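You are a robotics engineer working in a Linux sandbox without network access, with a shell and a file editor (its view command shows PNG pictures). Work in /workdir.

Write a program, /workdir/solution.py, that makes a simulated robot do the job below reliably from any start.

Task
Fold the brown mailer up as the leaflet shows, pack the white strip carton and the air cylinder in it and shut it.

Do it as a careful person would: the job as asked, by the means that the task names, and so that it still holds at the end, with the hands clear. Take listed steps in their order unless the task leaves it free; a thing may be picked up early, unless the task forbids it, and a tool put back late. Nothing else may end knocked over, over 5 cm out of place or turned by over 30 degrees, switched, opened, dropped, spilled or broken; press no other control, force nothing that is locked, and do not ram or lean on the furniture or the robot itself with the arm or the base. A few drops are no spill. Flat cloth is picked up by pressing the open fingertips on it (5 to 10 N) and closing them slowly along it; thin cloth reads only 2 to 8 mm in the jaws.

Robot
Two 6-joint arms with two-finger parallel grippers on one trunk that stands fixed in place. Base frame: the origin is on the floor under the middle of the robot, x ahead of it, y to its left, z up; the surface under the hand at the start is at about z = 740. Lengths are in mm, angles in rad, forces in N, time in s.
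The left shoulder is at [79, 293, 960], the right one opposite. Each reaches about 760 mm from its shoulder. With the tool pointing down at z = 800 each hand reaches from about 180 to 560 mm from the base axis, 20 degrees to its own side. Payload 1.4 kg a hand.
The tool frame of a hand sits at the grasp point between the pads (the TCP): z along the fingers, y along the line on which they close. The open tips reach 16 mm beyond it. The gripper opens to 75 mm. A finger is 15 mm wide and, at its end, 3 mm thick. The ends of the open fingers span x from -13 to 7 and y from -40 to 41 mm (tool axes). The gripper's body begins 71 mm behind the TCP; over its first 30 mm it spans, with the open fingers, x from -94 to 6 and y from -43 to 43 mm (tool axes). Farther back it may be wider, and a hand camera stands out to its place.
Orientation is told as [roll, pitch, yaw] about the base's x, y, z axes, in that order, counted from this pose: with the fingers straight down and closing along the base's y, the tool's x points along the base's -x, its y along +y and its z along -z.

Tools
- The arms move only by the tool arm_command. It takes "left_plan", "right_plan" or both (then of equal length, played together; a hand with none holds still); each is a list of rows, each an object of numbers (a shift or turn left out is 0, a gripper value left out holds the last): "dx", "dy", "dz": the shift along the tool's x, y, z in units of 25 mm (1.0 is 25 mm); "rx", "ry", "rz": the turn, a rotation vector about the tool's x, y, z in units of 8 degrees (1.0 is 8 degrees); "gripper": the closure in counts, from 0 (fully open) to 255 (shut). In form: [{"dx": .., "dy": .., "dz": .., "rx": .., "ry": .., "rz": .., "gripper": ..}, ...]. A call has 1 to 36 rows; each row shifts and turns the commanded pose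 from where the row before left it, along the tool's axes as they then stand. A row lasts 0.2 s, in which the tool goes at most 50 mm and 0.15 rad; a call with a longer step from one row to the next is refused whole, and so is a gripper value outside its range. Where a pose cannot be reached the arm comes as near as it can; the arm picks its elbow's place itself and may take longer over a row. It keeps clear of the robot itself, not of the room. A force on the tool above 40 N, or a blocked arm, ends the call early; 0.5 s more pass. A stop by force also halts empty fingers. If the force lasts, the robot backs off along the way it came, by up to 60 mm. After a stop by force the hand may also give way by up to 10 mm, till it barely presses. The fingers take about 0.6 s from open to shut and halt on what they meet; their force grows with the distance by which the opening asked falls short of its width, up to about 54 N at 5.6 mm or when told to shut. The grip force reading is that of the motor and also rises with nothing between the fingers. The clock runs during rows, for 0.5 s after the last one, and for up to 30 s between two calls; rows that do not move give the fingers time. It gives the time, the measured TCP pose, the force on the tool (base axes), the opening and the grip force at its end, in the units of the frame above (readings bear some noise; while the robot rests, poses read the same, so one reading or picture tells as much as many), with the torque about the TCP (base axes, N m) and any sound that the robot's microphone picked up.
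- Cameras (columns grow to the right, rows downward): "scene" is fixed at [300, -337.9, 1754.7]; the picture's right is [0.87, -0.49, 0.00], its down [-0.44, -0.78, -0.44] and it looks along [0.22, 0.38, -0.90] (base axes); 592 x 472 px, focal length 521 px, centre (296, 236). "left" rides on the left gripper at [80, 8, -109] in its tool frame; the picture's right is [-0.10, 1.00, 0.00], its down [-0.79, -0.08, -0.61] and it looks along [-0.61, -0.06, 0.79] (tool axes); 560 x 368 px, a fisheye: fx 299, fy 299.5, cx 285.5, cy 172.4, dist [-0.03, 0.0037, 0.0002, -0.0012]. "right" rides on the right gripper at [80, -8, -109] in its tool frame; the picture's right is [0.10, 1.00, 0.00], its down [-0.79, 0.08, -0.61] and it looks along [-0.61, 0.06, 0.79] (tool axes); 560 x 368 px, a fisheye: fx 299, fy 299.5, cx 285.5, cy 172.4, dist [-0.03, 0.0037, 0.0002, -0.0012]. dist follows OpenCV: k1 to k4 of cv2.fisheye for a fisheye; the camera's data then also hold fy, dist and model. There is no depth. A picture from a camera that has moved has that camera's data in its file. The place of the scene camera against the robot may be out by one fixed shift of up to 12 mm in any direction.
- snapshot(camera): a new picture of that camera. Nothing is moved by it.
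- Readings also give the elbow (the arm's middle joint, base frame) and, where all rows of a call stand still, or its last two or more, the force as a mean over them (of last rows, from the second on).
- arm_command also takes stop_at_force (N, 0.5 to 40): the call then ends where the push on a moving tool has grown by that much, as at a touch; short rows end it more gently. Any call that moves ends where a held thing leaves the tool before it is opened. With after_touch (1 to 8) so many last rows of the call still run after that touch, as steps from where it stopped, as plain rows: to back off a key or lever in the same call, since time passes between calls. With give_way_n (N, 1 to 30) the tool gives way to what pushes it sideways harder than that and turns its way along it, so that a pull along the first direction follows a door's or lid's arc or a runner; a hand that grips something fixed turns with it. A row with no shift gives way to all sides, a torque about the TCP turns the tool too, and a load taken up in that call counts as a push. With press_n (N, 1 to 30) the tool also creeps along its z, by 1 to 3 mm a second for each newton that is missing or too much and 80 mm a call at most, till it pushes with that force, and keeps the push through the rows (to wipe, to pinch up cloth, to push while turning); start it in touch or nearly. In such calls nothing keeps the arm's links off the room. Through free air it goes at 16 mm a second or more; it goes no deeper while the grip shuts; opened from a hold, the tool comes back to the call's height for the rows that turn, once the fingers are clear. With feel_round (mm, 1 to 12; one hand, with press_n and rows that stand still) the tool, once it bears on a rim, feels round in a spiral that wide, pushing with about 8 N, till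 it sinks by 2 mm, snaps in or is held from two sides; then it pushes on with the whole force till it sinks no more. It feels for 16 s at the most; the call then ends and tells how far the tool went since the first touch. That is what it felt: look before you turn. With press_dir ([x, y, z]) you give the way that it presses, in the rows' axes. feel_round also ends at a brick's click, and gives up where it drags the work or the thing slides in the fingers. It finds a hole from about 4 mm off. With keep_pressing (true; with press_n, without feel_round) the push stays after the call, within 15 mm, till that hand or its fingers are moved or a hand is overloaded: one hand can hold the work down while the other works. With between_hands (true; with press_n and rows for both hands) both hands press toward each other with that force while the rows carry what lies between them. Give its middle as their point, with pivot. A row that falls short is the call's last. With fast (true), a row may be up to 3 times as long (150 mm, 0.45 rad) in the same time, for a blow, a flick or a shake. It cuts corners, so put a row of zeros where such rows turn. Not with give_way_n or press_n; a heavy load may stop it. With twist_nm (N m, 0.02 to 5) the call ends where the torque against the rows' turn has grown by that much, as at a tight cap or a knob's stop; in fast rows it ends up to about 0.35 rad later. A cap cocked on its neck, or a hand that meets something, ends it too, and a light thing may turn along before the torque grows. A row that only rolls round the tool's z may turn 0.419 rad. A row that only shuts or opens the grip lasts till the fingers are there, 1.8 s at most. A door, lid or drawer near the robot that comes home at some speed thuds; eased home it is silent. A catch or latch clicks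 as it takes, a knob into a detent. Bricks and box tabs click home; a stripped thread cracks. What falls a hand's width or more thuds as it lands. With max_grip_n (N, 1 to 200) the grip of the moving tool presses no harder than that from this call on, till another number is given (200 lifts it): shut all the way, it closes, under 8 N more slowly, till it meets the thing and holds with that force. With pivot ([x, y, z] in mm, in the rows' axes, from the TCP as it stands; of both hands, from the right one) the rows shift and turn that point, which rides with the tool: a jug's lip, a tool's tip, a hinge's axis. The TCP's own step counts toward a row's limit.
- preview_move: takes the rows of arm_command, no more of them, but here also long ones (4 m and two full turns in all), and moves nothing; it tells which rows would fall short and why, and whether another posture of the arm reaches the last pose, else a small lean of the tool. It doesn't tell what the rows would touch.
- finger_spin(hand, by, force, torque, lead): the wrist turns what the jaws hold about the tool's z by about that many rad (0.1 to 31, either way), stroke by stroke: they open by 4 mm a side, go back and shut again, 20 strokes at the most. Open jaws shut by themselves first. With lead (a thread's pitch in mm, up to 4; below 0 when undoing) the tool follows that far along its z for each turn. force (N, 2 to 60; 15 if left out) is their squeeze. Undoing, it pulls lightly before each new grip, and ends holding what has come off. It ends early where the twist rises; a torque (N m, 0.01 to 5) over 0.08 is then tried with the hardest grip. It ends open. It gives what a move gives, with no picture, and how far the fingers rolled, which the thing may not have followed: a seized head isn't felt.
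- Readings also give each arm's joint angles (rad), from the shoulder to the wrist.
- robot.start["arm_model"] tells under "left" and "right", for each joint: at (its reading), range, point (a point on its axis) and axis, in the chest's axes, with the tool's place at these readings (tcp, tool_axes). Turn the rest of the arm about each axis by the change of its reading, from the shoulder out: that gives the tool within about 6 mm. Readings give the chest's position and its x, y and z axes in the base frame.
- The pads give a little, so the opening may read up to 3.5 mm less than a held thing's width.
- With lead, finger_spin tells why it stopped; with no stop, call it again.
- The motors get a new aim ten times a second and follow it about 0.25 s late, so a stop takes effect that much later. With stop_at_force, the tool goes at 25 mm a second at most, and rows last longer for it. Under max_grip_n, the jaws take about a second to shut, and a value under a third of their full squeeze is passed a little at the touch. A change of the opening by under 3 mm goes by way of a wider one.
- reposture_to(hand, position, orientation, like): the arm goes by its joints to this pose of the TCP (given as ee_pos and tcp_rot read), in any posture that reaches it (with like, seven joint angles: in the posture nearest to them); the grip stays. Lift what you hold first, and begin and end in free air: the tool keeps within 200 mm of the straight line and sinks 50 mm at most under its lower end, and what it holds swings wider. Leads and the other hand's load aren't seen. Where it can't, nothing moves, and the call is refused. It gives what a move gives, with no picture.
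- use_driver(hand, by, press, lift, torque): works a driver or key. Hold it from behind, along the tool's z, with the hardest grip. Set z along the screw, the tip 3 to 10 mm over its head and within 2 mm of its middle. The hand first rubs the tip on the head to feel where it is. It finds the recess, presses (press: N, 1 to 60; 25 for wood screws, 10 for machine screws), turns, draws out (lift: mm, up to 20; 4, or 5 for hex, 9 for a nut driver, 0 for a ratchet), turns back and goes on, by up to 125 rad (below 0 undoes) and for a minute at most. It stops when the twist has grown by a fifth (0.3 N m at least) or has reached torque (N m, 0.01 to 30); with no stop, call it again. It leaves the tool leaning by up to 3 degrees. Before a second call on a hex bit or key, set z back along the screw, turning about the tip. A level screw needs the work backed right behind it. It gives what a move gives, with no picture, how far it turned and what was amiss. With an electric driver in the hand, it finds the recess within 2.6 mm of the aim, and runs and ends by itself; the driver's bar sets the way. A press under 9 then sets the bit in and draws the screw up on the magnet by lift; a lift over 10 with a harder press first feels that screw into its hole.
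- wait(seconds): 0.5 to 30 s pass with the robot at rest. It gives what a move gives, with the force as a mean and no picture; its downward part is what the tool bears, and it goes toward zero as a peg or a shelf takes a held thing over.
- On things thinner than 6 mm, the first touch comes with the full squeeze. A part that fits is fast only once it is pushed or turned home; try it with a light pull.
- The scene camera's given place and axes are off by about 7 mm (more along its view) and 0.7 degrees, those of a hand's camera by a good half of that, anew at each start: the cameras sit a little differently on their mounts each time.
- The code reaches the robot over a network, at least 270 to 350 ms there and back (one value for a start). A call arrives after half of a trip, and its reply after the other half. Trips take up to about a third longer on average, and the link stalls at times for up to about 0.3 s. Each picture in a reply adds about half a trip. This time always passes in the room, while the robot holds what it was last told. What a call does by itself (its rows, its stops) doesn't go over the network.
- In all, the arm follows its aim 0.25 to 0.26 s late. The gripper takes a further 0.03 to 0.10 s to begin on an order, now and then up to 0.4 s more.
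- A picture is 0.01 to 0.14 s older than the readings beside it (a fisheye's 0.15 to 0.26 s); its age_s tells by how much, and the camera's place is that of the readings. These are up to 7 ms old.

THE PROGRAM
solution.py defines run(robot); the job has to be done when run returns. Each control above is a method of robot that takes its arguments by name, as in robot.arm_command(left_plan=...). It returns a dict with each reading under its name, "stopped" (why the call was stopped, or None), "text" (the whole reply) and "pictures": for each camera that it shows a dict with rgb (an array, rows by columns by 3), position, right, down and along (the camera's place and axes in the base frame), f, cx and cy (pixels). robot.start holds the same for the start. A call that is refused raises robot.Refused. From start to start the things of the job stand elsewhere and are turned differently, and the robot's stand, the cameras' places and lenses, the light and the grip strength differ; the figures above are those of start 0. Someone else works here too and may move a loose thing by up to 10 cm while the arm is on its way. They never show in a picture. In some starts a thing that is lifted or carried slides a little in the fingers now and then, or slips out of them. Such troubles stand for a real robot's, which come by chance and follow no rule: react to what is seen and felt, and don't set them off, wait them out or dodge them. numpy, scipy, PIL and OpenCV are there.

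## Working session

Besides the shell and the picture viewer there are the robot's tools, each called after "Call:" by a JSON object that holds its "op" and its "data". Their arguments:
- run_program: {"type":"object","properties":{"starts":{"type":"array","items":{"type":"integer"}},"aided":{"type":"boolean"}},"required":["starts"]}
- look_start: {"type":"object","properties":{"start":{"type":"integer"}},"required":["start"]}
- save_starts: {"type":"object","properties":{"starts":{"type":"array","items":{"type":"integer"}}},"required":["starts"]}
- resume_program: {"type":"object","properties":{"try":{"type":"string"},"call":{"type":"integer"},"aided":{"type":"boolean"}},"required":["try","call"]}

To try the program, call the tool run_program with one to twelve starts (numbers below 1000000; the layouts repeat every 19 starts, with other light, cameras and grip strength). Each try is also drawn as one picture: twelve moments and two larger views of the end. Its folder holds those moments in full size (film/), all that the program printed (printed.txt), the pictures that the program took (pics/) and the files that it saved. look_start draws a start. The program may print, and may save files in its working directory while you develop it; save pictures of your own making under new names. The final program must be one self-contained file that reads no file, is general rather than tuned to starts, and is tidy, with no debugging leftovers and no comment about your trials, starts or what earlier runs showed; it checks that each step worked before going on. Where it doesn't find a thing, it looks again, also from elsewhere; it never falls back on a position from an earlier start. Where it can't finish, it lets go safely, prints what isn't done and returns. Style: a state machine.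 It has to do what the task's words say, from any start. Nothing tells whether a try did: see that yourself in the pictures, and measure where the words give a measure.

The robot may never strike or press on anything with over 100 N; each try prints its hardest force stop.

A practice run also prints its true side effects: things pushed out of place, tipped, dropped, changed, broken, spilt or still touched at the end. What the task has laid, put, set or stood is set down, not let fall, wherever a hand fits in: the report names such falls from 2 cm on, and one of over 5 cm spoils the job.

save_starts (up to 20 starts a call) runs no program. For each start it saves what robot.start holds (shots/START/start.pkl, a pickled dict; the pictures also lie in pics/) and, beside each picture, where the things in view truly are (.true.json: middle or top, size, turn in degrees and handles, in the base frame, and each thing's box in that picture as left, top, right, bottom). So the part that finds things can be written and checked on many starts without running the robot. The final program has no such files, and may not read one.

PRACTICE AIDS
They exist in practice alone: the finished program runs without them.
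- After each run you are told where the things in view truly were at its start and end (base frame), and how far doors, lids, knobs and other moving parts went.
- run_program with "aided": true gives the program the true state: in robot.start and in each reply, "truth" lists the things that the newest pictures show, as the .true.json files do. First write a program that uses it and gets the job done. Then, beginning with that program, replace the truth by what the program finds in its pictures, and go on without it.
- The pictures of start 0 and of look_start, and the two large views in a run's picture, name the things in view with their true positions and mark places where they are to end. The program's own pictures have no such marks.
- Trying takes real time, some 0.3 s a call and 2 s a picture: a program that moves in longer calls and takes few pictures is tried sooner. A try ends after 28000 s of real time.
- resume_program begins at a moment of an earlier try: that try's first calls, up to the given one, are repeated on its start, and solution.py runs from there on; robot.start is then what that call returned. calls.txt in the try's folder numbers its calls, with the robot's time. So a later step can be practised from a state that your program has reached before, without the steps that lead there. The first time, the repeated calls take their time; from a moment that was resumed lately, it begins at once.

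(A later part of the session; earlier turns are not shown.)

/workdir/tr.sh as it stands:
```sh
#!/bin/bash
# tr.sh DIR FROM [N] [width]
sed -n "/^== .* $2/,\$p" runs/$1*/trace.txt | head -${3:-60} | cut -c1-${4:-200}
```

```bash
cd /workdir; cat src/dev.py src/over.py; cat plan.py; cat mont2.py; cat edit.py
```

```text
# ---- development harness
import pickle, glob, sys, traceback, builtins, time
def print(*a, loud=False):
    with open('trace.txt', 'a') as f: builtins.print(*a, file=f)
    if loud: builtins.print(*a)
SHORT = {'front wall':'front','back wall':'back','left outer wall':'left outer','left wall top':'left top','left inner wall':'left inner','right outer wall':'right outer','right wall top':'right top','right inner wall':'right inner','left lid wing':'left wing','right lid wing':'right wing','tuck flap':'flap','lid flap':'flap'}
ABBR = {'front':'F','back':'B','left front ear':'LFe','right front ear':'RFe','left back ear':'LBe','right back ear':'RBe','left outer':'Lo','left top':'Lt','left inner':'Li','right outer':'Ro','right top':'Rt','right inner':'Ri','left wing':'Lw','right wing':'Rw'}
def true_state(r):
    """(pose or None, angles, tilt)"""
    A = {}; M = None; tilt = None; src = []; dst = []
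    for t in r.get('truth', []):
        n = t['name'][13:]; n = SHORT.get(n, n)
        if 'now' in t and t['name'].startswith('brown'):
            A[n] = t['now']
            p = {'front': (-59, 0), 'back': (59, 0), 'left outer': (0, 103.4), 'right outer': (0, -103.4)}.get(n)
            if p: src.append(p); dst.append(t['pivot'][:2])
        if t['name'] == 'brown mailer':
            M = pose((t['centre'][0], t['centre'][1], 740), rz(t['yaw'] + 90)); tilt = (t['tilt'], t['centre'][2] - 741); src.append((0, 0)); dst.append(t['centre'][:2])
    if M is not None and len(src) >= 4:
        s, d = np.array(src, float) @ [1, 1j], np.array(dst, float) @ [1, 1j]
        w = ((d - d.mean()) * np.conj(s - s.mean())).sum(); w /= abs(w); c = d.mean() - w * s.mean()
        M = on_table(c.real, c.imag, np.degrees(np.angle(w)))
    return M, A, tilt
def state_text(M, A, tilt=None):
    o = [] if M is None else ['M(%.0f,%.0f,%.1f%s)' % (M[0, 3], M[1, 3], yaw_of(M), ' t%g z%g' % tilt if tilt and any(tilt) else '')]
    return ' '.join(o + ['%s=%.0f' % (ABBR.get(n, n), a) for n, a in sorted(A.items()) if abs(a) >= .5])
class Spy:
    def __init__(s, robot, n=0):
        s.robot, s.start, s.n, s.log, s.job, s.last = robot, robot.start, n, [('start', robot.start, None)], None, ''
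        s.Refused = robot.Refused
    G = None
    def truth(s): return s.log[-1][1]
    def gauge(s, job):
        M = true_state(s.start)[0]
        for l in s.log:
            if l[0].startswith('snap') and 'scene' in l[1]['pictures']: M = true_state(l[1])[0]; break
        if M is None: return
        s.G = job.box @ inv(M); print('gauge', (job.box - M)[:2, 3].round(1), 'yaw %.1f' % yaw_of(s.G))
        for h in HANDS: print(h, ((job.arms.model[h].error - ERROR_MEAN) / ERROR_SIGMA).round(1).tolist())
    def compare(s, job, angles, sd, share):
        M, A, _ = true_state(s.truth()); o = ['   see %.2f' % share, state_text(job.box, {})]
        if M is not None and s.G is not None:
            D = inv(s.G @ M) @ job.box; o.append('err(%.1f,%.1f,%.1f)' % (*D[:2, 3], yaw_of(D)))
        o.append('sd(%.1f,%.1f,%.1f)' % (sd['x'], sd['y'], sd['yaw']))
        print(*o, *['%s=%.0f~%.0f/%s' % (ABBR.get(n, n), a, sd[n], '%.0f' % A[n] if n in A else '?') for n, a in angles.items() if abs(a) > 3 or abs(A.get(n, 0)) > 3])
    def compare_item(s, name, value, place):
        o = ['   item', name, '%.2f' % value, '(%.0f,%.0f,%.0f)' % (*place[:2, 3], yaw_of(place))]
        for t in s.truth().get('truth', []):
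            if t['name'] == {'carton': 'white strip carton', 'cylinder': 'air cylinder'}[name] and s.G is not None:
                D = inv(s.G @ on_table(*t['centre'][:2], t['yaw'])) @ place; o.append('err(%.1f,%.1f,%.1f)' % (*D[:2, 3], wrap(yaw_of(D), 180)))
        print(*o)
    def __getattr__(s, name):
        def call(**k):
            s.n += 1
            r = getattr(s.robot, name)(**k); j = s.job
            f = sys._getframe(1)
            while f.f_back and f.f_code.co_name in ('go', 'move', 'travel', 'look', 'wait', 'firmly', 'recover', '<dictcomp>', '<listcomp>'): f = f.f_back
            tag = '%s:%d' % (f.f_code.co_name[:9], f.f_lineno - f.f_code.co_firstlineno)
            s.log.append((('snap ' if name == 'snapshot' else 'go ') + '%d %s' % (s.n, tag), {**j.arms.reading, **{a: v for a, v in r.items() if a != 'text'}}, dict(G=s.G, scene=j.eyes.scene, box=j.box.copy(), angles=dict(j.angles), asked=dict(j.arms.asked), err={h: j.arms.model[h].error.copy() for h in HANDS})))
            v = lambda x, d=0: '(' + ','.join('%.*f' % (d, a) for a in x) + ')'
            o = []
            for h in HANDS:
                if h + '_plan' in k:
                    w = j.arms.way[h]; T = j.arms.model[h].tool(np.array(r[h + '_joint angles'])[JOINTS]); B = inv(j.box)
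                    o.append(h[0] + v(apply(B, w.P)) + 'd' + v(apply(B @ T, w.at) - apply(B, w.P)) + 'F' + v(B[:3, :3] @ r[h + '_force']) + 'w%.0f' % r[h + '_width'] + ('g%.0f' % r[h + '_grasp_force'] if w.width and r[h + '_grasp_force'] > 4 else ''))
            if name == 'reposture_to': o.append(k['hand'] + v(np.array(r[k['hand'] + '_ee_pos']) - k['position'], 1) + ' t=%.1f' % r['time_s'])
            if name == 'snapshot': o.append('#%d %s' % (sum(l[0].startswith('snap') for l in s.log) - 1, k['camera']))
            st = true_state(r); st = (state_text(st[0], {}, st[2]), state_text(None, st[1])); parts = [st[0]] * bool(st[0]) + st[1].split()
            new = [p for p in parts if p not in s.last]; s.last = parts if parts else s.last
            extra = ['%s: %s' % (a, str(b)[:110]) for a, b in r.items() if ('out of reach' in a or 'sound' in a or 'hear' in a or a != 'text' and isinstance(b, str) and 'click' in b or a == 'stopped') and b]
            print(s.n, tag, *o, *new, *extra)
            return r
        return call
def run(robot):
    import __main__
    n = 0
    if RESUME:
        d, n = '/workdir/runs/' + RESUME[0], RESUME[1]
        saved = pickle.load(open(d + '/ck_%d.pkl' % n, 'rb'))
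    spy = Spy(robot, n)
    if RESUME:
        spy.start = saved['start']; spy.G = saved['G']; job = Job(spy); spy.job = job
        job.arms.way = {h: Way(**w) for h, w in saved['way'].items()}; job.arms.q = saved['q']; job.arms.asked = saved['asked']; job.arms.reading = {**saved['reading'], **robot.start}
        for h in HANDS: job.arms.model[h].error = saved['err'][h]
        job.__dict__.update(saved['job']); state = FIRST or saved['state']
        if 'eyes' in saved: job.eyes.__dict__.update(saved['eyes'])
    else:
        job = Job(spy); spy.job = job; state = FIRST or 'survey'
    seen = []
    first = {k: v for k, v in spy.start.items() if k != 'text'}
    def mark(state):
        a = job.arms
        ck = dict(G=spy.G, state=state, start=first, way={h: w.__dict__ for h, w in a.way.items()}, q=a.q, asked=a.asked, reading=a.reading, err={h: a.model[h].error for h in HANDS}, job={k: v for k, v in job.__dict__.items() if k not in ('arms', 'eyes')})
        if hasattr(job, 'eyes'): ck['eyes'] = {k: v for k, v in job.eyes.__dict__.items() if k != 'arms'}
        pickle.dump(ck, open('ck_%d.pkl' % spy.n, 'wb'))
        print('==', spy.n, state, 't=%.0f' % a.reading['time_s'], time.strftime('%H:%M:%S'))
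    try:
        if RESUME: job.see()
        while state:
            mark(state)
            seen.append(state)
            if state == LAST or seen.count(state) > 8: break
            state = getattr(job, state.split()[0])(*state.split()[1:])
    except Exception:
        e = sys.exc_info(); print('ERROR', repr(e[1]), [(f.name, f.lineno) for f in traceback.extract_tb(e[2])], loud=True)
    finally:
        pickle.dump(spy.log, open('log.pkl', 'wb'))
def roll_side(self, hand):
        x, r = -6, 36
        def lead(outer, bend, out, tilt, push=0, off=2, width=None):
            angles = {'left outer': outer, 'left top': bend * bend / 400, 'left inner': bend - bend * bend / 400}
            way = on_panel('left inner', (x, SIDE[2] + r), angles, lean(out, 0, tilt), push, off)
            width = width or (SIDE[0] + 2 - way.P[1]) / cosd(out)
            return way.but(at=(0, -width / 2, 16), width=width)
        self.hold(OTHER[hand])
        outer = self.angles[f'{hand} outer']
        first = lead(outer, 60, 58, 12, 0, 22, 50)
        self.move({hand: [first.shifted(y=25, z=70), first]})
        self.move({hand: [lead(outer, 60, 58, 12, 0, 2, 50), lead(45, 70, 54, 14, 1.5, 2, 52), lead(70, 82, 46, 18, 2.2, 2, 54), lead(86, 95, 36, 22, 2.6, 2, 52)]}, step=9)
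        self.firmly(hand, [lead(90, bend, out, tilt).but(push=(0, -1.5, -down)) for bend, out, tilt, down in
                           ((100, 33, 23, 2.5), (112, 28, 25, 3), (124, 23, 27, 3), (136, 18, 28, 2.5), (148, 13, 28, 2), (160, 8, 28, 1), (172, 3, 28, 0))], step=4)
        home = Way((x, 100, 32), lean(0, 0, 28), width=3)
        self.move({hand: [home]}, rest=3)
        self.arms.robot.snapshot(camera='scene')
        if hand == 'left':
            self.move({hand: [home.but(width=0)]}, rest=3, max_grip_n=15)
            for f in (8, 14, 20, 26):
                self.move({hand: [home.but(width=0, push=(0, 0, -f))]}, rest=2)
            self.arms.robot.snapshot(camera='scene')
            self.move({hand: [home.but(width=0)]}, rest=2)
        self.move({hand: [home.but(width=16)]}, rest=2, max_grip_n=200)
        def hook(out, s, down):
            width = (8 + s * sind(out)) / cosd(out)
            return Way((x, 96, 66), lean(out, 0, 28), (0, -width / 2, 16 - s / cosd(28)), (0, 0, -down), width)
        self.move({hand: [hook(15, 30, 0), hook(30, 25, 0), hook(45, 20, 0)]}, step=6)
        for f in (4, 8, 12, 16):
            self.move({hand: [hook(45, 20, f)]}, rest=2)
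        self.arms.robot.snapshot(camera='scene')
        for out, s in ((35, 22), (25, 25), (15, 28), (8, 30), (0, 32)):
            self.move({hand: [hook(out, s, 12)]}, step=5, rest=1)
        self.arms.robot.snapshot(camera='scene')
        self.move({hand: [home.but(width=28)]}, rest=2)
        self.move({hand: [home.shifted(-12, 0, 65).but(width=28)] + self.rise(hand)[2:]})
        self.angles.update({f'{hand} outer': 90, f'{hand} top': 90, f'{hand} inner': 90, 'back': 88, 'front': 88})
        self.see(**{f'{hand}_outer': 25})
        if self.angles[f'{hand} outer'] < 75:
            raise Trouble('not latched')
        return 'crease_side right' if hand == 'left' else 'pack'
Job.roll_side = roll_side
"""Offline geometry: hand, arm, body and box shapes, clearances and drawings."""
import glob, re, sys, pickle
from lib0 import truth, start
SRC = ''.join(open(f).read() for f in sorted(glob.glob('/workdir/src/[a-y]_*.py')))
exec(compile(re.sub(r'#@ (.*)', r'self.arms.hint(\1)', SRC), 'src', 'exec'))
from scipy.spatial import ConvexHull
np.set_printoptions(linewidth=200, suppress=True, precision=1)
def boxpts(x, y, z): return [(a, b, c) for a in x for b in y for c in z]
def cyl(a, b, r, n=10):
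    a, b = np.array(a, float), np.array(b, float); d = unit(b - a); u = unit(np.cross(d, [.3, .5, .8])); v = np.cross(d, u)
    return [p + r * (math.cos(t) * u + math.sin(t) * v) for p in (a, b) for t in np.arange(n) * 2 * math.pi / n]
class Hull:
    def __init__(s, pts, name, step=6):
        s.name = name; s.V = np.array(pts, float); H = ConvexHull(s.V); s.eq = np.unique(H.equations.round(6), axis=0); s.tri = H.simplices; s.n = H.equations[:, :3]
        E = {tuple(sorted((t[i], t[(i + 1) % 3]))) for t in H.simplices for i in range(3)}
        s.S = np.vstack([np.linspace(s.V[a], s.V[b], 2 + int(np.linalg.norm(s.V[a] - s.V[b]) / step)) for a, b in E])
        s.c = s.V.mean(0); s.r = np.linalg.norm(s.V - s.c, axis=1).max()
    def sd(s, P): return (P @ s.eq[:, :3].T + s.eq[:, 3]).max(1)
def dist(A, TA, B, TB, far=40):
    X = inv(TA) @ TB
    if np.linalg.norm(apply(X, B.c) - A.c) - A.r - B.r > far: return far
    return min(A.sd(apply(X, B.S)).min(), B.sd(apply(inv(X), A.S)).min(), far)
def sect(z, x0, t): return boxpts((x0, 6.5), (0, t), (z,))
F1 = sect(16, -8, 3) + sect(-4, -31, 7) + sect(-16, -46, 10.5)
F2 = sect(-16, -46, 10.5) + sect(-45, -84, 24) + sect(-56, -92, 26)
flip = lambda P: [(x, -y, z) for x, y, z in P]
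FING = {1: [Hull(F1, 'tip+', 3), Hull(F2, 'finger+')], -1: [Hull(flip(F1), 'tip-', 3), Hull(flip(F2), 'finger-')]}
def handparts(s):
    return [Hull(boxpts((-94, 6), (-44, 44), (-82, -56)), 'body'), Hull(cyl((-45, 0, -82), (-45, 0, -190), 30), 'motor', 10),
            Hull(cyl((-15, 0, -120), (75, 8 * s, -120), 6), 'stalk'), Hull(boxpts((70, 96), (8 * s - 11, 8 * s + 11), (-130, -104)), 'cam')]
HAND = {'left': handparts(1), 'right': handparts(-1)}
S12 = start(12)
MODEL = {h: Model(S12, h) for h in HANDS}
for h in HANDS: MODEL[h].error = np.zeros(24)
def link_poses(ch, q):
    R, t = np.eye(3), np.zeros(3); out = []
    for p, a, d in zip(ch.points, ch.axes, q - ch.q0):
        S = rot(a * d); t = t + R @ (p - S @ p); R = R @ S; out.append(pose(t, R))
    return out
def armparts(ch):
    p, a = ch.points, ch.axes; up = a[5]; c = p[5] + up * ((p[4] - p[5]) @ up); out = unit(p[4] - c)
    return [(1, Hull(cyl(p[1], p[2], 36), 'upper', 20)), (2, Hull(cyl(p[2] + [0, 0, 55], p[3], 32), 'fore', 20)),
            (3, Hull(cyl(p[3] - 36 * a[3], p[3] + 36 * a[3], 32), 'wrist', 12)), (3, Hull(cyl(p[4], p[4] + 56 * out, 30), 'yawmotor', 12)), (2, Hull(cyl(p[2] - 50 * a[2], p[2] + 50 * a[2], 45), 'elbow', 20))]
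ARM = {h: armparts(MODEL[h].chain) for h in HANDS}
BODY = [Hull(boxpts((-40, 158), (-400, 400), (838, 868)), 'bar', 15)]
def parts(h, q, w):
    ch = MODEL[h].chain; T = ch.fk(q); L = link_poses(ch, q)
    return [(f, T @ pose((0, s * w / 2, 0))) for s in (1, -1) for f in FING[s]] + [(p, T) for p in HAND[h]] + [(p, L[j]) for j, p in ARM[h]]
PH = {n: Hull([(x, y, z) for x, y in v[3] for z in (0, CARD)], n, 5) for n, v in PANELS.items()}
def boxparts(M, ang): return [(PH[n], M @ T) for n, T in panel_poses(ang).items()]
def nearest(A, B, skip=lambda a, b: False):
    return min([(round(float(dist(a, Ta, b, Tb)), 1), a.name, b.name) for a, Ta in A for b, Tb in B if not skip(a.name, b.name)], default=(99, '', ''))
def lowest(A, skip=('tip+', 'tip-')): return min((round(float(apply(T, a.V)[:, 2].min() - 740), 1), a.name) for a, T in A if a.name not in skip)
def draw(items, eye, target, size=(640, 480), f=900, im=None, proj=None):
    if proj is None:
        eye = np.array(eye, float); z = unit(np.array(target) - eye); x = unit(np.cross(z, [0, 0, 1]) if abs(z[2]) < .999 else [0, -1, 0]); C = inv(pose(eye, np.array([x, np.cross(z, x), z]).T))
        pic = dict(f=f, cx=size[0] / 2, cy=size[1] / 2)
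    else: C, pic = proj
    col = np.full((size[1], size[0], 3), 235, np.uint8); zb = np.full((size[1], size[0]), 1e9)
    for (H, T), c in items:
        V = apply(C @ T, H.V)
        if V[:, 2].min() < 20: continue
        uv = lens(pic, V)
        for t, n in zip(H.tri, H.n):
            n = (C @ T)[:3, :3] @ n
            if n @ V[t[0]] > 0: continue
            x0, y0 = np.maximum(uv[t].min(0).astype(int), 0); x1, y1 = np.minimum(uv[t].max(0).astype(int) + 2, size)
            if x1 <= x0 or y1 <= y0: continue
            m = np.zeros((y1 - y0, x1 - x0), np.uint8); cv2.fillConvexPoly(m, ((uv[t] - [x0, y0]) * 16).astype(np.int32), 1, 8, 4)
            ys, xs = np.nonzero(m); ys += y0; xs += x0
            if not len(ys): continue
            d = np.clip((n @ V[t[0]]) / (n[0] * (xs - pic['cx']) / pic['f'] + n[1] * (ys - pic['cy']) / pic['f'] + n[2] - 1e-9), V[t, 2].min(), V[t, 2].max())
            k = d < zb[ys, xs]; zb[ys[k], xs[k]] = d[k]; col[ys[k], xs[k]] = np.array(c) * (.55 + .45 * abs(n @ unit([.4, -.5, -.8])))
    return col


OBS = [(Hull(p, n, 15), np.eye(4)) for n, p in dict(tray=boxpts((150, 470), (-520, -340), (740, 778)), gauges=boxpts((370, 545), (-600, -397), (740, 825)),
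    board=[(x, y, z) for x in (135, 555) for y, z in ((600, 740), (610, 740), (478, 1005), (486, 1005))],
    leaflet=[(x, y, z) for y in (-215, 205) for x, z in ((578, 740), (780, 740), (700, 1005))], leaflet2=[(x, y, z) for y in (-260, 260) for x, z in ((615, 740), (780, 740), (735, 1005))]).items()]
class Fake:
    """Ideal robot for dry runs."""
    Refused = Exception
    def __init__(s, i=12):
        s.start = dict(start(i)); s.r = dict(s.start); s.r['stopped'] = None
    def arm_command(s, **k): return s.r
    def wait(s, seconds): s.r['time_s'] += seconds + .4; return s.r
    def snapshot(s, camera): return s.r
def report(A, B, worst, extra=()):
    res = {'hands': nearest(A['left'], A['right'])}
    for h in HANDS:
        res[h[0] + '-bar'] = nearest([x for x in A[h] if x[0].name != 'upper'], [(BODY[0], np.eye(4))]); res[h[0] + '-tab'] = lowest(A[h])
        res[h[0] + '-box'] = nearest([x for x in A[h] if not x[0].name.startswith('tip')], B)
        res[h[0] + '-tip'] = nearest([x for x in A[h] if x[0].name.startswith('tip')], [b for b in B if b[0].name != 'base'])
        if extra: res[h[0] + '-obs'] = nearest(A[h], extra)
    for key, v in res.items():
        if key not in worst or v < worst[key]: worst[key] = v
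LIM = {'hands': 25, 'bar': 25, 'tab': 7, 'box': 6, 'obs': 20, 'tip': -5, 'cmd': 12}
def worst_text(worst): return ['%s=%.0f(%s)' % (k, v[0], '/'.join(v[1:])) for k, v in worst.items() if v[0] < LIM[k.split('-')[-1]]]
def scene_items(Q, W, M, ang):
    return [(x, (205, 160, 105)) for x in boxparts(M, ang)] + [(x, (110, 130, 220)) for x in parts('left', Q['left'], W['left'])] + [(x, (110, 200, 130)) for x in parts('right', Q['right'], W['right'])]
class Check(Arms):
    def setup(s, job):
        s.job = job
        for h in HANDS: s.model[h].error = np.zeros(24); s.sync(h)
        s.ang = {}; s.next = None; s.w = {h: 75. for h in HANDS}; s.frames = []; s.boxM = None; s.nextM = None; s.quiet = False; s.obs = OBS; s.miss = {}
    def hint(s, M=None, later=None, **a):
        if later is not None: s.later = later
        if later is not None and M is None: return
        s.next = {**(s.next or s.ang), **{k.replace('_', ' '): v for k, v in a.items()}}; s.nextM = M
    def tool(s, h): return s.way[h].T if h in s.way else Arms.tool(s, h)
    def anchor(s): pass
    def width(s, h): return getattr(s, 'fake_width', {}).get(h) or max(s.w[h], 3)
    def missed(s, h, miss):
        if miss[0] > 1.5 or miss[1] > .02: s.miss[h] = max(s.miss.get(h, (0, 0)), (round(miss[0]), round(math.degrees(miss[1]))))
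    def go(s, paths, step=35, turn=0.12, rest=0, **o):
        f = sys._getframe(1)
        while f.f_code.co_name in ('move', 'travel', 'firmly'): f = f.f_back
        tag = '%s:%d' % (f.f_code.co_name[:9], f.f_lineno - f.f_code.co_firstlineno)
        s.miss = {}; P = s.rows(paths, step, turn)
        n = max(len(p) for p in P.values()); a0 = s.ang; a1 = s.next or a0; s.next = None
        M0 = s.job.box; M1 = s.nextM if s.nextM is not None else M0; s.nextM = None
        worst = {}; qs = {h: [s.q[h]] for h in P}
        for k in range(n):
            for h, p in P.items():
                s.way[h], s.q[h], s.asked[h] = p[k]; qs[h].append(s.q[h])
                if s.way[h].width is not None: s.w[h] = s.way[h].width
            f = (k + 1) / n; ang = {x: a0.get(x, 0) + f * (a1[x] - a0.get(x, 0)) for x in a1}; M = blend(M0, M1, f)
            if s.quiet or (k % 2 and k < n - 1): continue
            report({h: parts(h, s.q[h], s.w[h]) for h in HANDS}, boxparts(M, ang), worst, s.obs)
            C = {h: parts(h, s.model[h].chain.ik(s.asked[h], TIP, s.q[h], -9, 9)[0], s.w[h]) for h in HANDS}
            worst['cmd'] = min(worst.get('cmd', (99,)), nearest(C['left'], C['right']))
        s.ang = a1; s.robot.r['time_s'] += (n + rest) * .2 + .9
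        s.frames.append((tag, dict(s.q), dict(s.w), M1, a1))
        if s.quiet: return
        out = worst_text(worst) + ['MISS %s %s' % x for x in s.miss.items()]
        for h in P:
            c = s.model[h].chain; Q = np.array(qs[h]); m = np.minimum(Q - c.lo, c.hi - Q).min(0)
            if m.min() < .2: out.append('%s-q%d=%.2f' % (h[0], m.argmin() + 1, m.min()))
            if np.abs(np.diff(Q, axis=0)).max() > .3: out.append('%s-jump=%.2f' % (h[0], np.abs(np.diff(Q, axis=0)).max()))
        if out or VERBOSE: print('%2d %5.1f %-12s' % (len(s.frames) - 1, s.robot.r['time_s'], tag), *out)
    def show(s, sel, views=((-500, 0, 500),), cols=4, size=(450, 340), f=620):
        from mont import montage
        ims = []; L = []
        for i in sel:
            tag, Q, W, M, ang = s.frames[i]
            for v in views:
                c = M[:3, 3] + [0, 0, 70]; ims.append(draw(scene_items(Q, W, M, ang), c + v, c, size, f)); L.append('%d %s' % (i, tag))
        montage(ims, cols, w=size[0], h=size[1], labels=L)
VERBOSE = False
def dry(box, i=12, **angles):
    job = Job(Fake(i)); job.arms.__class__ = Check; job.arms.way = {}; job.arms.setup(job); job.box = on_table(*box); job.see = lambda *a, **k: None; job.look_at = lambda name, *a, **k: job.items[name]
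    job.arms.ang = {k.replace('_', ' '): v for k, v in angles.items()}; job.angles = dict(job.arms.ang)
    for n, t in (('carton', 'white strip carton'), ('cylinder', 'air cylinder')): t = truth(i)[t]; job.items[n] = on_table(*t['centre'][:2], t['yaw'])
    return job
def play(job, state, last=None):
    while state and state != last and hasattr(job, state.split()[0]):
        print('==', state, '%.0f' % job.arms.robot.r['time_s']); state = getattr(job, state.split()[0])(*state.split()[1:])
import sys,pickle,mont,cv2
d=sys.argv[1]; sel=eval('['+sys.argv[2]+']'); crop=eval(sys.argv[3]) if len(sys.argv)>3 else None
cols=int(sys.argv[4]) if len(sys.argv)>4 else 2
P=mont.pics(pickle.load(open(f'runs/{d}/log.pkl','rb')))
ims=[P[i][2]['rgb'] if not crop or P[i][1]!='scene' else P[i][2]['rgb'][crop[1]:crop[3],crop[0]:crop[2]] for i in sel]
w=1400//cols
mont.montage(ims,cols,labels=[f'{i} {P[i][1]} {P[i][0][5:]}' for i in sel],w=w,h=int(w*.7))
import re
class F:
    def __init__(s, path='src/e_job.py'): s.p=path; s.s=open(path).read()
    def find(s,name):
        m=re.search(r'^( *)def %s\(.*?(?=^\1def |^class |^\1@|\Z)'%name,s.s,re.S|re.M); assert m,name; return m
    def rep(s,name,new):
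        m=s.find(name); s.s=s.s[:m.start()]+(new.strip('\n')+'\n\n' if new else '')+s.s[m.end():]
    def sub(s,a,b):
        assert a in s.s,a; s.s=s.s.replace(a,b)
    def add(s,new): s.s=s.s.rstrip('\n')+'\n\n'+new.strip('\n')+'\n'
    def save(s): open(s.p,'w').write(s.s.rstrip('\n')+'\n')
```

```bash
cd /workdir; ./tr.sh 055_start15 'crease_side left' 70 230; echo; echo ------; ./tr.sh 055_start7 'crease_side left' 70 230
```

```text
== 170 crease_side left t=468 22:19:58
171 crease_si:6 l(-6,245,100)d(-1,-3,-1)F(-4,-0,-0)w0
172 take_edge:10 l(-6,246,14)d(2,-1,1)F(-2,-0,1)w0
173 take_edge:11 l(-6,235,0)d(3,-5,3)F(-2,6,7)w0 RBe=80
174 take_edge:12 l(-6,232,32)d(3,-13,4)F(4,0,-0)w0 Lw=1
175 take_edge:14 l(-6,194,74)d(0,1,-4)F(3,2,-2)w0
176 take_edge:15 l(-6,251,45)d(1,-1,-1)F(-0,-1,-0)w0
177 scoop:3 l(-6,245,4)d(-1,2,-2)F(-1,-0,1)w56
178 scoop:4 l(-6,220,4)d(3,11,-1)F(2,6,3)w56 M(374,17,-0.3)
179 scoop:8 l(-6,255,20)d(0,-2,-1)F(-3,-2,1)w56
180 take_edge:10 l(-6,246,14)d(1,-1,-1)F(0,1,1)w0
181 take_edge:11 l(-6,235,0)d(2,-5,1)F(0,6,2)w0
182 take_edge:12 l(-6,232,32)d(2,-1,-2)F(-3,1,1)w0 M(374,16,-0.3) Li=5 Lo=8 Lt=6
183 take_edge:14 l(-6,194,74)d(-1,6,-8)F(2,2,-1)w0 Li=11 Lo=24 Lt=12 Lw=1
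184 take_edge:15 l(-6,251,45)d(2,-1,-3)F(-2,-1,0)w0 Li=1 Lo=6
185 scoop:3 l(-6,245,4)d(0,3,-1)F(2,2,-2)w56
186 scoop:4 l(-6,220,4)d(0,5,-1)F(0,2,0)w56 Lw=1
187 pinch:2 l(-6,203,55)d(-1,1,-5)F(1,-1,1)w55 Li=2 Lo=13 Lt=2
188 pinch:3 l(-6,203,55)d(-1,1,-5)F(1,-1,0)w2g52 Li=7 Lo=20 Lt=7
189 crease_si:10 l(-6,118,114)d(-0,7,-2)F(1,2,-2)w2g52 M(374,16,-0.3 t0 z1) Li=4 Lo=75 Lt=5
190 crease_si:11 #39 scene
191 crease_si:12 M(374,16,-0.3)
192 crease_si:14 l(-6,184,72)d(-1,-2,2)F(2,-0,3)w2g52 M(375,17,-0.3) Li=21 Lo=29 Lt=15
193 crease_si:15 r(-45,-200,130)d(-2,-1,-1)F(-1,0,-1)w0 M(375,16,0.0) Lt=14
194 crease_si:17 l(-6,149,46)d(1,1,-3)F(-1,2,2)w2g52 M(376,15,0.0) B=81 F=80 Li=108 Lt=9
195 crease_si:18 #40 scene
196 crease_si:19
197 crease_si:21 l(-6,145,85)d(-2,1,-3)F(3,-2,-0)w2g52 M(372,10,0.0 t1 z3) Li=74 Lo=28 Lt=4 RBe=80 Ro=1
198 crease_si:23 l(-20,215,150)d(-0,-0,-1)F(0,-0,-1)w44 M(372,9,-0.2) Li=62 Lo=19 Lt=1
199 see:6 #41 scene M(372,9,0.0)
   see 0.98 M(367,5,0.1) err(-1.1,0.2,-0.5) sd(0.5,0.6,0.2) F=82~1/? B=80~1/? lid=7~2/? LFe=87~7/87 LBe=83~7/87 Lo=23~3/19 Li=60~5/62 RFe=87~7/86 RBe=80~5/80
== 199 roll_side left t=537 22:21:22
200 hold:3 r(-14,-7,17)d(-2,-1,-0)F(-2,-1,1)w0 M(372,9,-0.3) B=81 F=80 lid=7
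201 hold:4 r(-14,-7,3)d(-2,-6,-5)F(-1,0,18)w0
202 roll_side:10 l(-6,194,63)d(-0,4,-1)F(-0,1,0)w50
203 roll_side:11 l(-6,70,73)d(-3,7,-7)F(-2,3,6)w52g4 B=82 F=81 LBe=106 LFe=113 Li=106 Lo=68 Lt=7
204 roll_side:12 l(-6,65,67)d(-4,7,-3)F(-3,7,8)w50g9 B=85 F=85 LBe=121 LFe=128 Li=109 Lo=75 Lt=4
205 roll_side:12 l(-3,60,62)d(-5,9,4)F(-2,1,2)w49g5 M(373,-0,-0.3) B=81 LBe=88 LFe=118 Li=106 Lo=74 Lt=6 RFe=85 stopped: stopped in row 2 (left hand): the held thing left the tool; the commanded pose is now the measured one
206 roll_side:12 r(-14,-7,3)d(2,3,2)F(-0,0,0)w0 M(373,-3,-0.3) F=80 LBe=87 LFe=89 Li=107 Lo=72 Lt=5 stopped: stopped in row 5 (right hand): the arm was blocked (hand on something outside); the commanded pose is now the  right hand
ERROR Trouble('a move was cut short (stopped in row 5 (right hand): the arm was blocked (hand on something outside); the commanded pose is now the measured one)') [('run', 1530), ('roll_side', 1547), ('firmly', 855), ('move', 849)

------
== 182 crease_side left t=529 22:21:06
183 crease_si:6 l(-6,245,100)d(-2,-3,1)F(-5,1,-1)w0
184 take_edge:10 l(-6,246,14)d(3,1,2)F(-3,0,-0)w0
185 take_edge:11 l(-6,235,0)d(-1,-4,2)F(1,6,3)w0 M(377,20,0.5)
186 take_edge:12 l(-6,232,32)d(2,-11,5)F(-3,-1,0)w0 Li=1 Lt=1
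187 take_edge:14 l(-6,194,74)d(-2,2,-3)F(4,2,-3)w0
188 take_edge:15 l(-6,251,45)d(-1,-0,2)F(-1,-2,1)w0 M(377,20,0.3)
189 scoop:3 l(-6,245,4)d(-2,1,1)F(1,0,0)w56
190 scoop:4 l(-6,220,4)d(-2,11,-1)F(-0,8,3)w56
191 scoop:8 l(-6,255,20)d(-3,0,0)F(-2,-3,1)w56 Lo=0
192 take_edge:10 l(-6,246,14)d(0,-0,1)F(-0,0,1)w0
193 take_edge:11 l(-6,235,0)d(-1,-5,1)F(-1,7,4)w0
194 take_edge:12 l(-6,232,32)d(-0,-3,3)F(-4,1,1)w0 M(377,19,0.3) Li=8 Lo=9 Lt=8
195 take_edge:14 l(-6,194,74)d(-0,8,-4)F(4,5,-2)w0 Li=10 Lo=24 Lt=11
196 take_edge:15 l(-6,251,45)d(-1,-2,0)F(-1,-1,1)w0 Li=0 Lo=6
197 scoop:3 l(-6,245,4)d(-0,1,2)F(-1,1,1)w56
198 scoop:4 l(-6,220,4)d(-1,1,-1)F(2,3,-2)w56
199 pinch:2 l(-6,203,55)d(-1,0,-1)F(3,1,-1)w56 Li=2 Lo=14 Lt=3
200 pinch:3 l(-6,203,55)d(1,1,-1)F(2,-1,-0)w2g55 Li=6 Lo=22 Lt=6
201 crease_si:10 l(-6,118,114)d(-0,6,-1)F(-3,4,-2)w2g55 B=80 LBe=86 Li=4 Lo=76 Lt=5
202 crease_si:11 #41 scene
203 crease_si:12
204 crease_si:14 l(-6,184,72)d(0,-1,3)F(-2,-0,3)w2g55 LBe=84 Li=21 Lo=30 Lt=14
205 crease_si:15 r(-45,-200,130)d(-1,-1,-3)F(-2,-0,-1)w0 M(378,19,0.3) Lo=29
206 crease_si:17 l(-6,149,46)d(-1,1,-3)F(-1,3,2)w2g55 M(379,17,1.2 t0 z1) B=80 Li=105 Lo=0 Lt=11
207 crease_si:18 #42 scene M(379,17,1.1 t0 z1) Li=106 Lo=1 RFe=88
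208 crease_si:19 Li=107 Lt=10
209 crease_si:21 l(-6,145,85)d(-1,1,-3)F(-0,0,-3)w2g55 M(375,14,1.0 t1 z2) Li=74 Lo=29 Lt=4 RBe=80 Ro=1
210 crease_si:23 l(-20,215,150)d(-1,-3,-1)F(1,-1,0)w45 M(376,10,0.0) Li=61 Lo=20 Lt=1
211 see:6 #43 scene
   see 0.94 M(370,5,-0.1) err(-1.3,-1.2,-0.1) sd(0.4,0.5,0.2) F=80~1/? B=80~1/? lid=6~2/? LFe=87~7/88 LBe=84~5/84 Lo=26~3/20 Li=57~5/61 RFe=86~7/88 RBe=83~7/80
== 211 roll_side left t=601 22:22:26
212 hold:3 r(-14,-7,17)d(-2,-0,0)F(-3,-1,2)w0 M(376,10,0.2) B=80 F=77 lid=7
213 hold:4 r(-14,-7,3)d(-5,-5,-5)F(-1,-1,17)w0 M(376,10,0.3)
214 roll_side:10 l(-6,191,67)d(-2,-0,3)F(-0,1,1)w50
215 roll_side:11 l(-6,70,73)d(-4,7,-5)F(-1,3,4)w52 F=79 LFe=110 Li=105 Lo=68 Lt=7
216 roll_side:12 l(-6,65,67)d(-5,6,-3)F(-1,4,6)w49g6 B=79 F=84 LBe=86 LFe=130 Li=106 Lo=77 Lt=5
217 roll_side:12 l(-3,61,62)d(-5,5,5)F(0,1,4)w47 M(379,-2,0.2) F=82 LFe=119 Li=104 Lo=76 Lt=6 RFe=87 stopped: stopped in row 2 (left hand): the held thing left the tool; the commanded pose is now the measured one
218 roll_side:12 r(-14,-7,3)d(-7,-5,-5)F(1,2,14)w0 M(380,-6,0.2) F=78 LBe=85 LFe=97 Lo=72 Lt=7 right hand out of reach, approached as far as the arm can: row 5 (row 5: the arm would meet the robot's body; short by 7.0 mm and 0.017
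219 roll_side:12 l(-3,61,62)d(-4,-3,3)F(-2,1,6)w46 M(379,-6,0.2) F=80 LBe=87 LFe=111 Lo=79
220 roll_side:12 l(-2,69,51)d(-2,-13,15)F(3,-1,-0)w45 M(381,-12,0.2) F=78 LBe=86 LFe=94 Li=103 Lo=78 stopped: stopped in row 3 (left hand): the held thing left the tool; the commanded pose is now the measured one
221 roll_side:12 r(-14,-7,3)d(-8,-6,-6)F(0,2,17)w0 M(381,-15,0.3) B=78 LFe=89 Li=104
222 roll_side:12 l(-2,69,51)d(-2,-16,13)F(0,-1,8)w42 M(381,-15,0.2) LBe=87 LFe=96 Lo=81
223 roll_side:12 l(-4,82,36)d(3,-32,32)F(2,-2,-0)w39 M(382,-25,0.3) LBe=86 LFe=90 Li=103 Lo=77 stopped: stopped in row 3 (left hand): the held thing left the tool; the commanded pose is now the measured one
224 roll_side:12 r(-14,-7,3)d(-10,-6,-7)F(-0,3,18)w0 M(382,-26,0.5) F=77 LFe=89 Li=104
225 roll_side:12 l(-4,82,36)d(5,-34,28)F(-3,-1,10)w36 F=78 LBe=87 LFe=94 Lo=80
226 roll_side:12 l(-9,96,19)d(14,-53,51)F(0,-1,-0)w33 M(384,-35,0.5) LFe=91 Li=97 Lo=81 Lt=6 stopped: stopped in row 3 (left hand): the held thing left the tool; the commanded pose is now the measured one
227 roll_side:12 r(-14,-7,3)d(-10,-3,-6)F(-2,2,18)w0 M(384,-37,0.5) F=77 LBe=86 LFe=89 Li=101 Lo=79 Lt=7 right hand out of reach, approached as far as the arm can: row 6 (row 6: the arm would meet the robot's body; short by 3.0 mm
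228 roll_side:12 l(-9,96,19)d(37,-38,46)F(-0,-0,11)w30 F=78 LBe=85 LFe=85 Li=104 Lo=75
229 roll_side:12 l(-26,102,15)d(52,-47,52)F(1,-1,11)w24 Lt=8
230 roll_side:12 l(-26,109,11)d(56,-49,55)F(-2,2,14)w18 LBe=86 LFe=86 Li=106 Lt=6
231 roll_side:15 l(-6,100,32)d(17,14,9)F(1,2,5)w2 F=77 LBe=84 LFe=88 Lo=19 Lt=7
232 roll_side:16 #44 scene Lo=16
233 roll_side:18 l(-6,100,32)d(10,17,3)F(-0,2,3)w0 Li=102 Lo=14 Lt=6
234 roll_side:20 l(-6,100,32)d(-29,30,-24)F(1,1,1)w0 M(384,-37,1.1) Li=85 Lo=25 Lt=4
235 roll_side:20 l(-6,100,32)d(-43,35,-31)F(1,0,4)w0 Li=87 Lo=21
236 roll_side:20 l(-6,100,32)d(-43,35,-31)F(2,1,4)w0 left hand out of reach, approached as far as the arm can: row 1 (row 1: the arm would meet the robot's body; short by 16.0 mm and 0.052 rad)
237 roll_side:20 l(-6,100,32)d(-43,35,-31)F(1,-0,5)w0 left hand out of reach, approached as far as the arm can: row 1 (row 1: the arm would meet the robot's body; short by 30.0 mm and 0.105 rad)
ERROR Trouble("a pose is out of the left arm's reach (row 1 (row 1: the arm would meet the robot's body; short by 30.0 mm and 0.105 rad))") [('run', 1530), ('roll_side', 1555), ('move', 849), ('go', 361), ('fell_short', 374)]
```

```bash
cd /workdir; ./tr.sh 055_start2 'crease_back' 110 210
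```

```text
== 85 crease_back t=233 22:14:32
86 crease_ba:2 l(300,0,90)d(-1,-1,2)F(-0,0,0)w0 M(341,-52,89.0)
87 pin_from_:2 r(-20,15,17)d(-2,-1,3)F(-1,1,2)w0 M(341,-52,88.9)
88 pin_from_:3 r(-20,15,3)d(-6,3,-6)F(1,-0,16)w0
89 take_edge:10 l(304,0,14)d(1,-3,1)F(-1,3,2)w0
90 take_edge:11 l(293,0,0)d(-4,1,2)F(7,1,4)w0
91 take_edge:12 l(290,0,32)d(1,-2,-2)F(3,1,1)w0 M(341,-53,88.6) B=4 flap=1 lid=4
92 take_edge:14 l(229,0,139)d(7,-1,-5)F(3,2,-3)w0 B=17 flap=5 lid=24
93 take_edge:15 l(309,0,45)d(-1,1,0)F(-0,0,2)w0 M(341,-54,88.6) B=0 flap=1 lid=6
94 scoop:3 l(303,0,4)d(1,-0,-0)F(-2,4,2)w55 M(341,-53,88.6)
95 scoop:4 l(278,0,4)d(3,-1,-1)F(1,-1,0)w55
96 pinch:2 l(267,0,58)d(-1,2,-1)F(-2,2,1)w55 B=3 lid=7
97 pinch:3 l(267,0,58)d(-1,2,-1)F(-0,0,0)w2g52 B=7 lid=11
98 crease_ba:8 l(86,0,216)d(8,3,-1)F(4,5,-6)w2g53 M(342,-52,88.1 t1 z1) B=67 flap=-1 F=1 lid=18
99 crease_ba:9 #24 scene
100 crease_ba:11 l(204,0,162)d(-0,2,-1)F(-1,-1,-1)w2g53 M(342,-52,88.3) B=41 flap=-2 lid=10
== 100 crease_front t=270 22:15:31
101 crease_fr:4 r(-140,15,75)d(3,-1,-0)F(1,0,-4)w0 M(342,-55,88.3 t1 z2) B=39 flap=-0
102 crease_fr:6 l(266,0,64)d(-0,0,-1)F(-3,3,1)w2g53 M(342,-52,88.4 t15 z16) B=27 flap=-1 lid=7
103 crease_fr:7 #25 scene
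104 scoop:3 r(-130,15,4)d(-1,-3,-0)F(-0,2,3)w56
105 scoop:4 r(-105,15,4)d(-1,1,-1)F(0,-3,-2)w56
106 pinch:2 r(-87,15,73)d(0,1,-3)F(3,3,1)w56 M(342,-52,88.4 t17 z18) B=28
107 pinch:3 r(-87,15,73)d(1,1,-2)F(0,-0,0)w3g53 M(342,-49,88.3 t25 z27) B=35 lid=8
108 crease_fr:10 l(295,0,96)d(-1,1,-2)F(-0,-2,-2)w50 M(342,-49,88.3 t25 z26) B=27
109 crease_fr:13 r(-92,15,31)d(4,1,5)F(1,3,2)w3g53 M(343,-50,88.3 t6 z7) F=32
110 crease_fr:14 #26 scene M(343,-50,88.3 t6 z6)
111 crease_fr:16 r(-130,15,75)d(-1,0,-2)F(-3,-4,-2)w30 M(343,-52,88.6) F=12
112 see:6 #27 scene
   see 0.86 M(335,-54,88.5) err(-0.5,-0.5,-0.7) sd(0.4,0.6,0.1) F=12~4/12 B=30~2/27 lid=3~3/8
== 112 back_wall t=292 22:16:15
113 pin_from_:2 r(-20,15,17)d(-0,-3,3)F(-0,-0,1)w0
114 pin_from_:3 r(-20,15,3)d(-4,2,-6)F(-2,1,16)w0 M(343,-51,88.6)
115 back_wall:4 l(121,10,30)d(2,-6,2)F(1,-2,-1)w0 B=32 lid=9
116 back_wall:6 l(53,10,53)d(-3,1,-6)F(4,-0,-2)w0 B=102 lid=7
117 back_wall:8 l(21,10,37)d(2,1,-4)F(7,-2,7)w0 M(343,-52,88.6) B=138 LBe=-5 lid=4 RBe=-5
118 back_wall:9 #28 scene M(342,-52,88.6) LBe=-6 lid=3 RBe=-6
119 back_wall:10 M(342,-52,88.4) LBe=-7 RBe=-7
120 back_wall:12 l(90,10,55)d(-1,-1,-1)F(-1,-1,-1)w0 B=80 LBe=-1 lid=7 RBe=-1
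121 see:6 #29 scene
   see 1.01 M(336,-54,88.5) err(-0.0,-1.1,-0.5) sd(0.9,0.5,0.2) F=12~6/12 B=81~1/80 lid=6~2/7
== 121 front_wall t=320 22:16:59
122 front_wal:3 l(10,-57,17)d(1,1,-1)F(2,2,1)w0 r(-142,20,18)d(-1,2,-1)F(0,1,0)w0
123 front_wal:6 l(10,-57,3)d(1,2,-4)F(-3,-3,17)w0
124 front_wal:9 r(-100,20,18)d(-9,-1,-11)F(-4,0,-1)w0 M(342,-51,88.4) F=16
125 front_wal:11 r(-62,20,53)d(-3,13,-8)F(-3,3,-0)w0 M(337,-36,80.6) B=76 F=62
126 front_wal:13 r(-21,20,37)d(-14,19,-23)F(-5,2,-2)w0 M(336,-25,75.4) B=75 F=64
127 front_wal:14 #30 scene
128 front_wal:15
129 front_wal:17 r(-95,20,62)d(-1,0,-0)F(1,1,-0)w0 M(336,-25,75.7) F=35 LBe=-1
130 see:6 #31 scene
   see 0.32 M(316,-64,86.2) err(-39.4,3.1,9.9) sd(3.0,1.5,0.8) F=79~4/35 B=74~4/75 lid=1~5/7 flap=-4~5/?
== 130 turn_back t=351 22:17:43
131 turn_back:2 l(330,60,200)d(0,-2,2)F(-1,-1,1)w0 r(-140,10,95)d(-2,1,-3)F(1,-1,-1)w0 M(336,-25,75.5)
132 see:6 #32 scene
   see 0.57 M(330,-27,75.7) err(-0.3,-1.7,-0.4) sd(0.9,0.5,0.2) F=83~3/35 B=75~1/75 lid=6~2/7
133 carry:4 r(-63,0,38)d(3,-1,2)F(-0,-1,1)w40 RBe=-1
134 carry:5 r(-63,0,38)d(2,-1,2)F(-1,0,1)w0g41
135 carry:8 r(-25,25,38)d(-2,0,-1)F(-3,1,1)w0g41
136 carry:10 r(-63,0,38)d(-1,-1,-1)F(1,0,-0)w40
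137 carry:11 r(-63,0,93)d(-2,-3,-3)F(-4,0,-0)w40
138 turn_back:7 r(-65,-0,95)d(0,-2,-1)F(-3,-0,-0)w40
139 see:6 #33 scene
   see 0.19 M(329,-3,54.3) err(23.0,4.8,-21.8) sd(2.7,1.4,0.6) F=83~7/35 B=94~4/75 lid=12~5/7 flap=-8~3/-0
140 carry:4 r(-63,0,38)d(1,-1,3)F(1,-1,1)w40 RBe=-1
141 carry:5 r(-63,0,38)d(0,-1,1)F(1,-1,-0)w0g41
142 carry:8 r(1,29,38)d(1,-0,1)F(3,0,-1)w0g40 M(334,-9,68.5 t5 z6) B=67 F=34
143 carry:10 r(-63,0,38)d(0,0,1)F(-1,-1,-0)w40 M(334,-1,64.8 t3 z4) B=66
144 carry:11 r(-63,0,93)d(-1,0,-4)F(-1,-3,-1)w40 M(334,0,64.5)
145 see:6 #34 scene
   see 0.14 M(381,26,0.1) err(47.8,-38.5,-65.0) sd(4.1,2.0,1.3) F=83~7/34 B=88~4/66 lid=7~6/7 flap=-11~5/-0
== 145 ears t=394 22:18:22
146 ears:2 l(-45,200,130)d(1,-0,0)F(3,0,-0)w0 r(-45,-200,130)d(1,-1,0)F(0,1,0)w40
147 hold:3 l(-14,7,17)d(-1,-6,3)F(0,1,3)w0 M(351,-18,44.5) B=126 Lw=3 lid=10 RBe=-1
148 hold:4 l(-14,7,3)d(-13,10,-8)F(1,-2,14)w0 M(342,-21,47.0) Lw=4
149 front_ear:3 r(-81,-142,23)d(-13,-21,-12)F(-2,-7,4)w0 M(343,-16,51.1) B=102 flap=7 F=26 Lw=6 lid=65
150 front_ear:5 r(-24,-119,30)d(-15,-45,-20)F(-5,-17,7)w0 M(358,-17,67.3) B=98 flap=6 F=22 lid=71
151 front_ear:7 r(-31,-71,29)d(-7,-95,-26)F(-3,-1,2)w0 M(357,-17,69.2 t0 z1) B=95 F=26 Lw=5 lid=39 stopped: stopped in row 8 (right hand): the force on the tool passed its limit at 40 N (the readings are from a
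ERROR Trouble('a move was cut short (stopped in row 8 (right hand): the force on the tool passed its limit at 40 N (the readings are from after the stop); the commanded pose is now the measured one)') [('run', 
```

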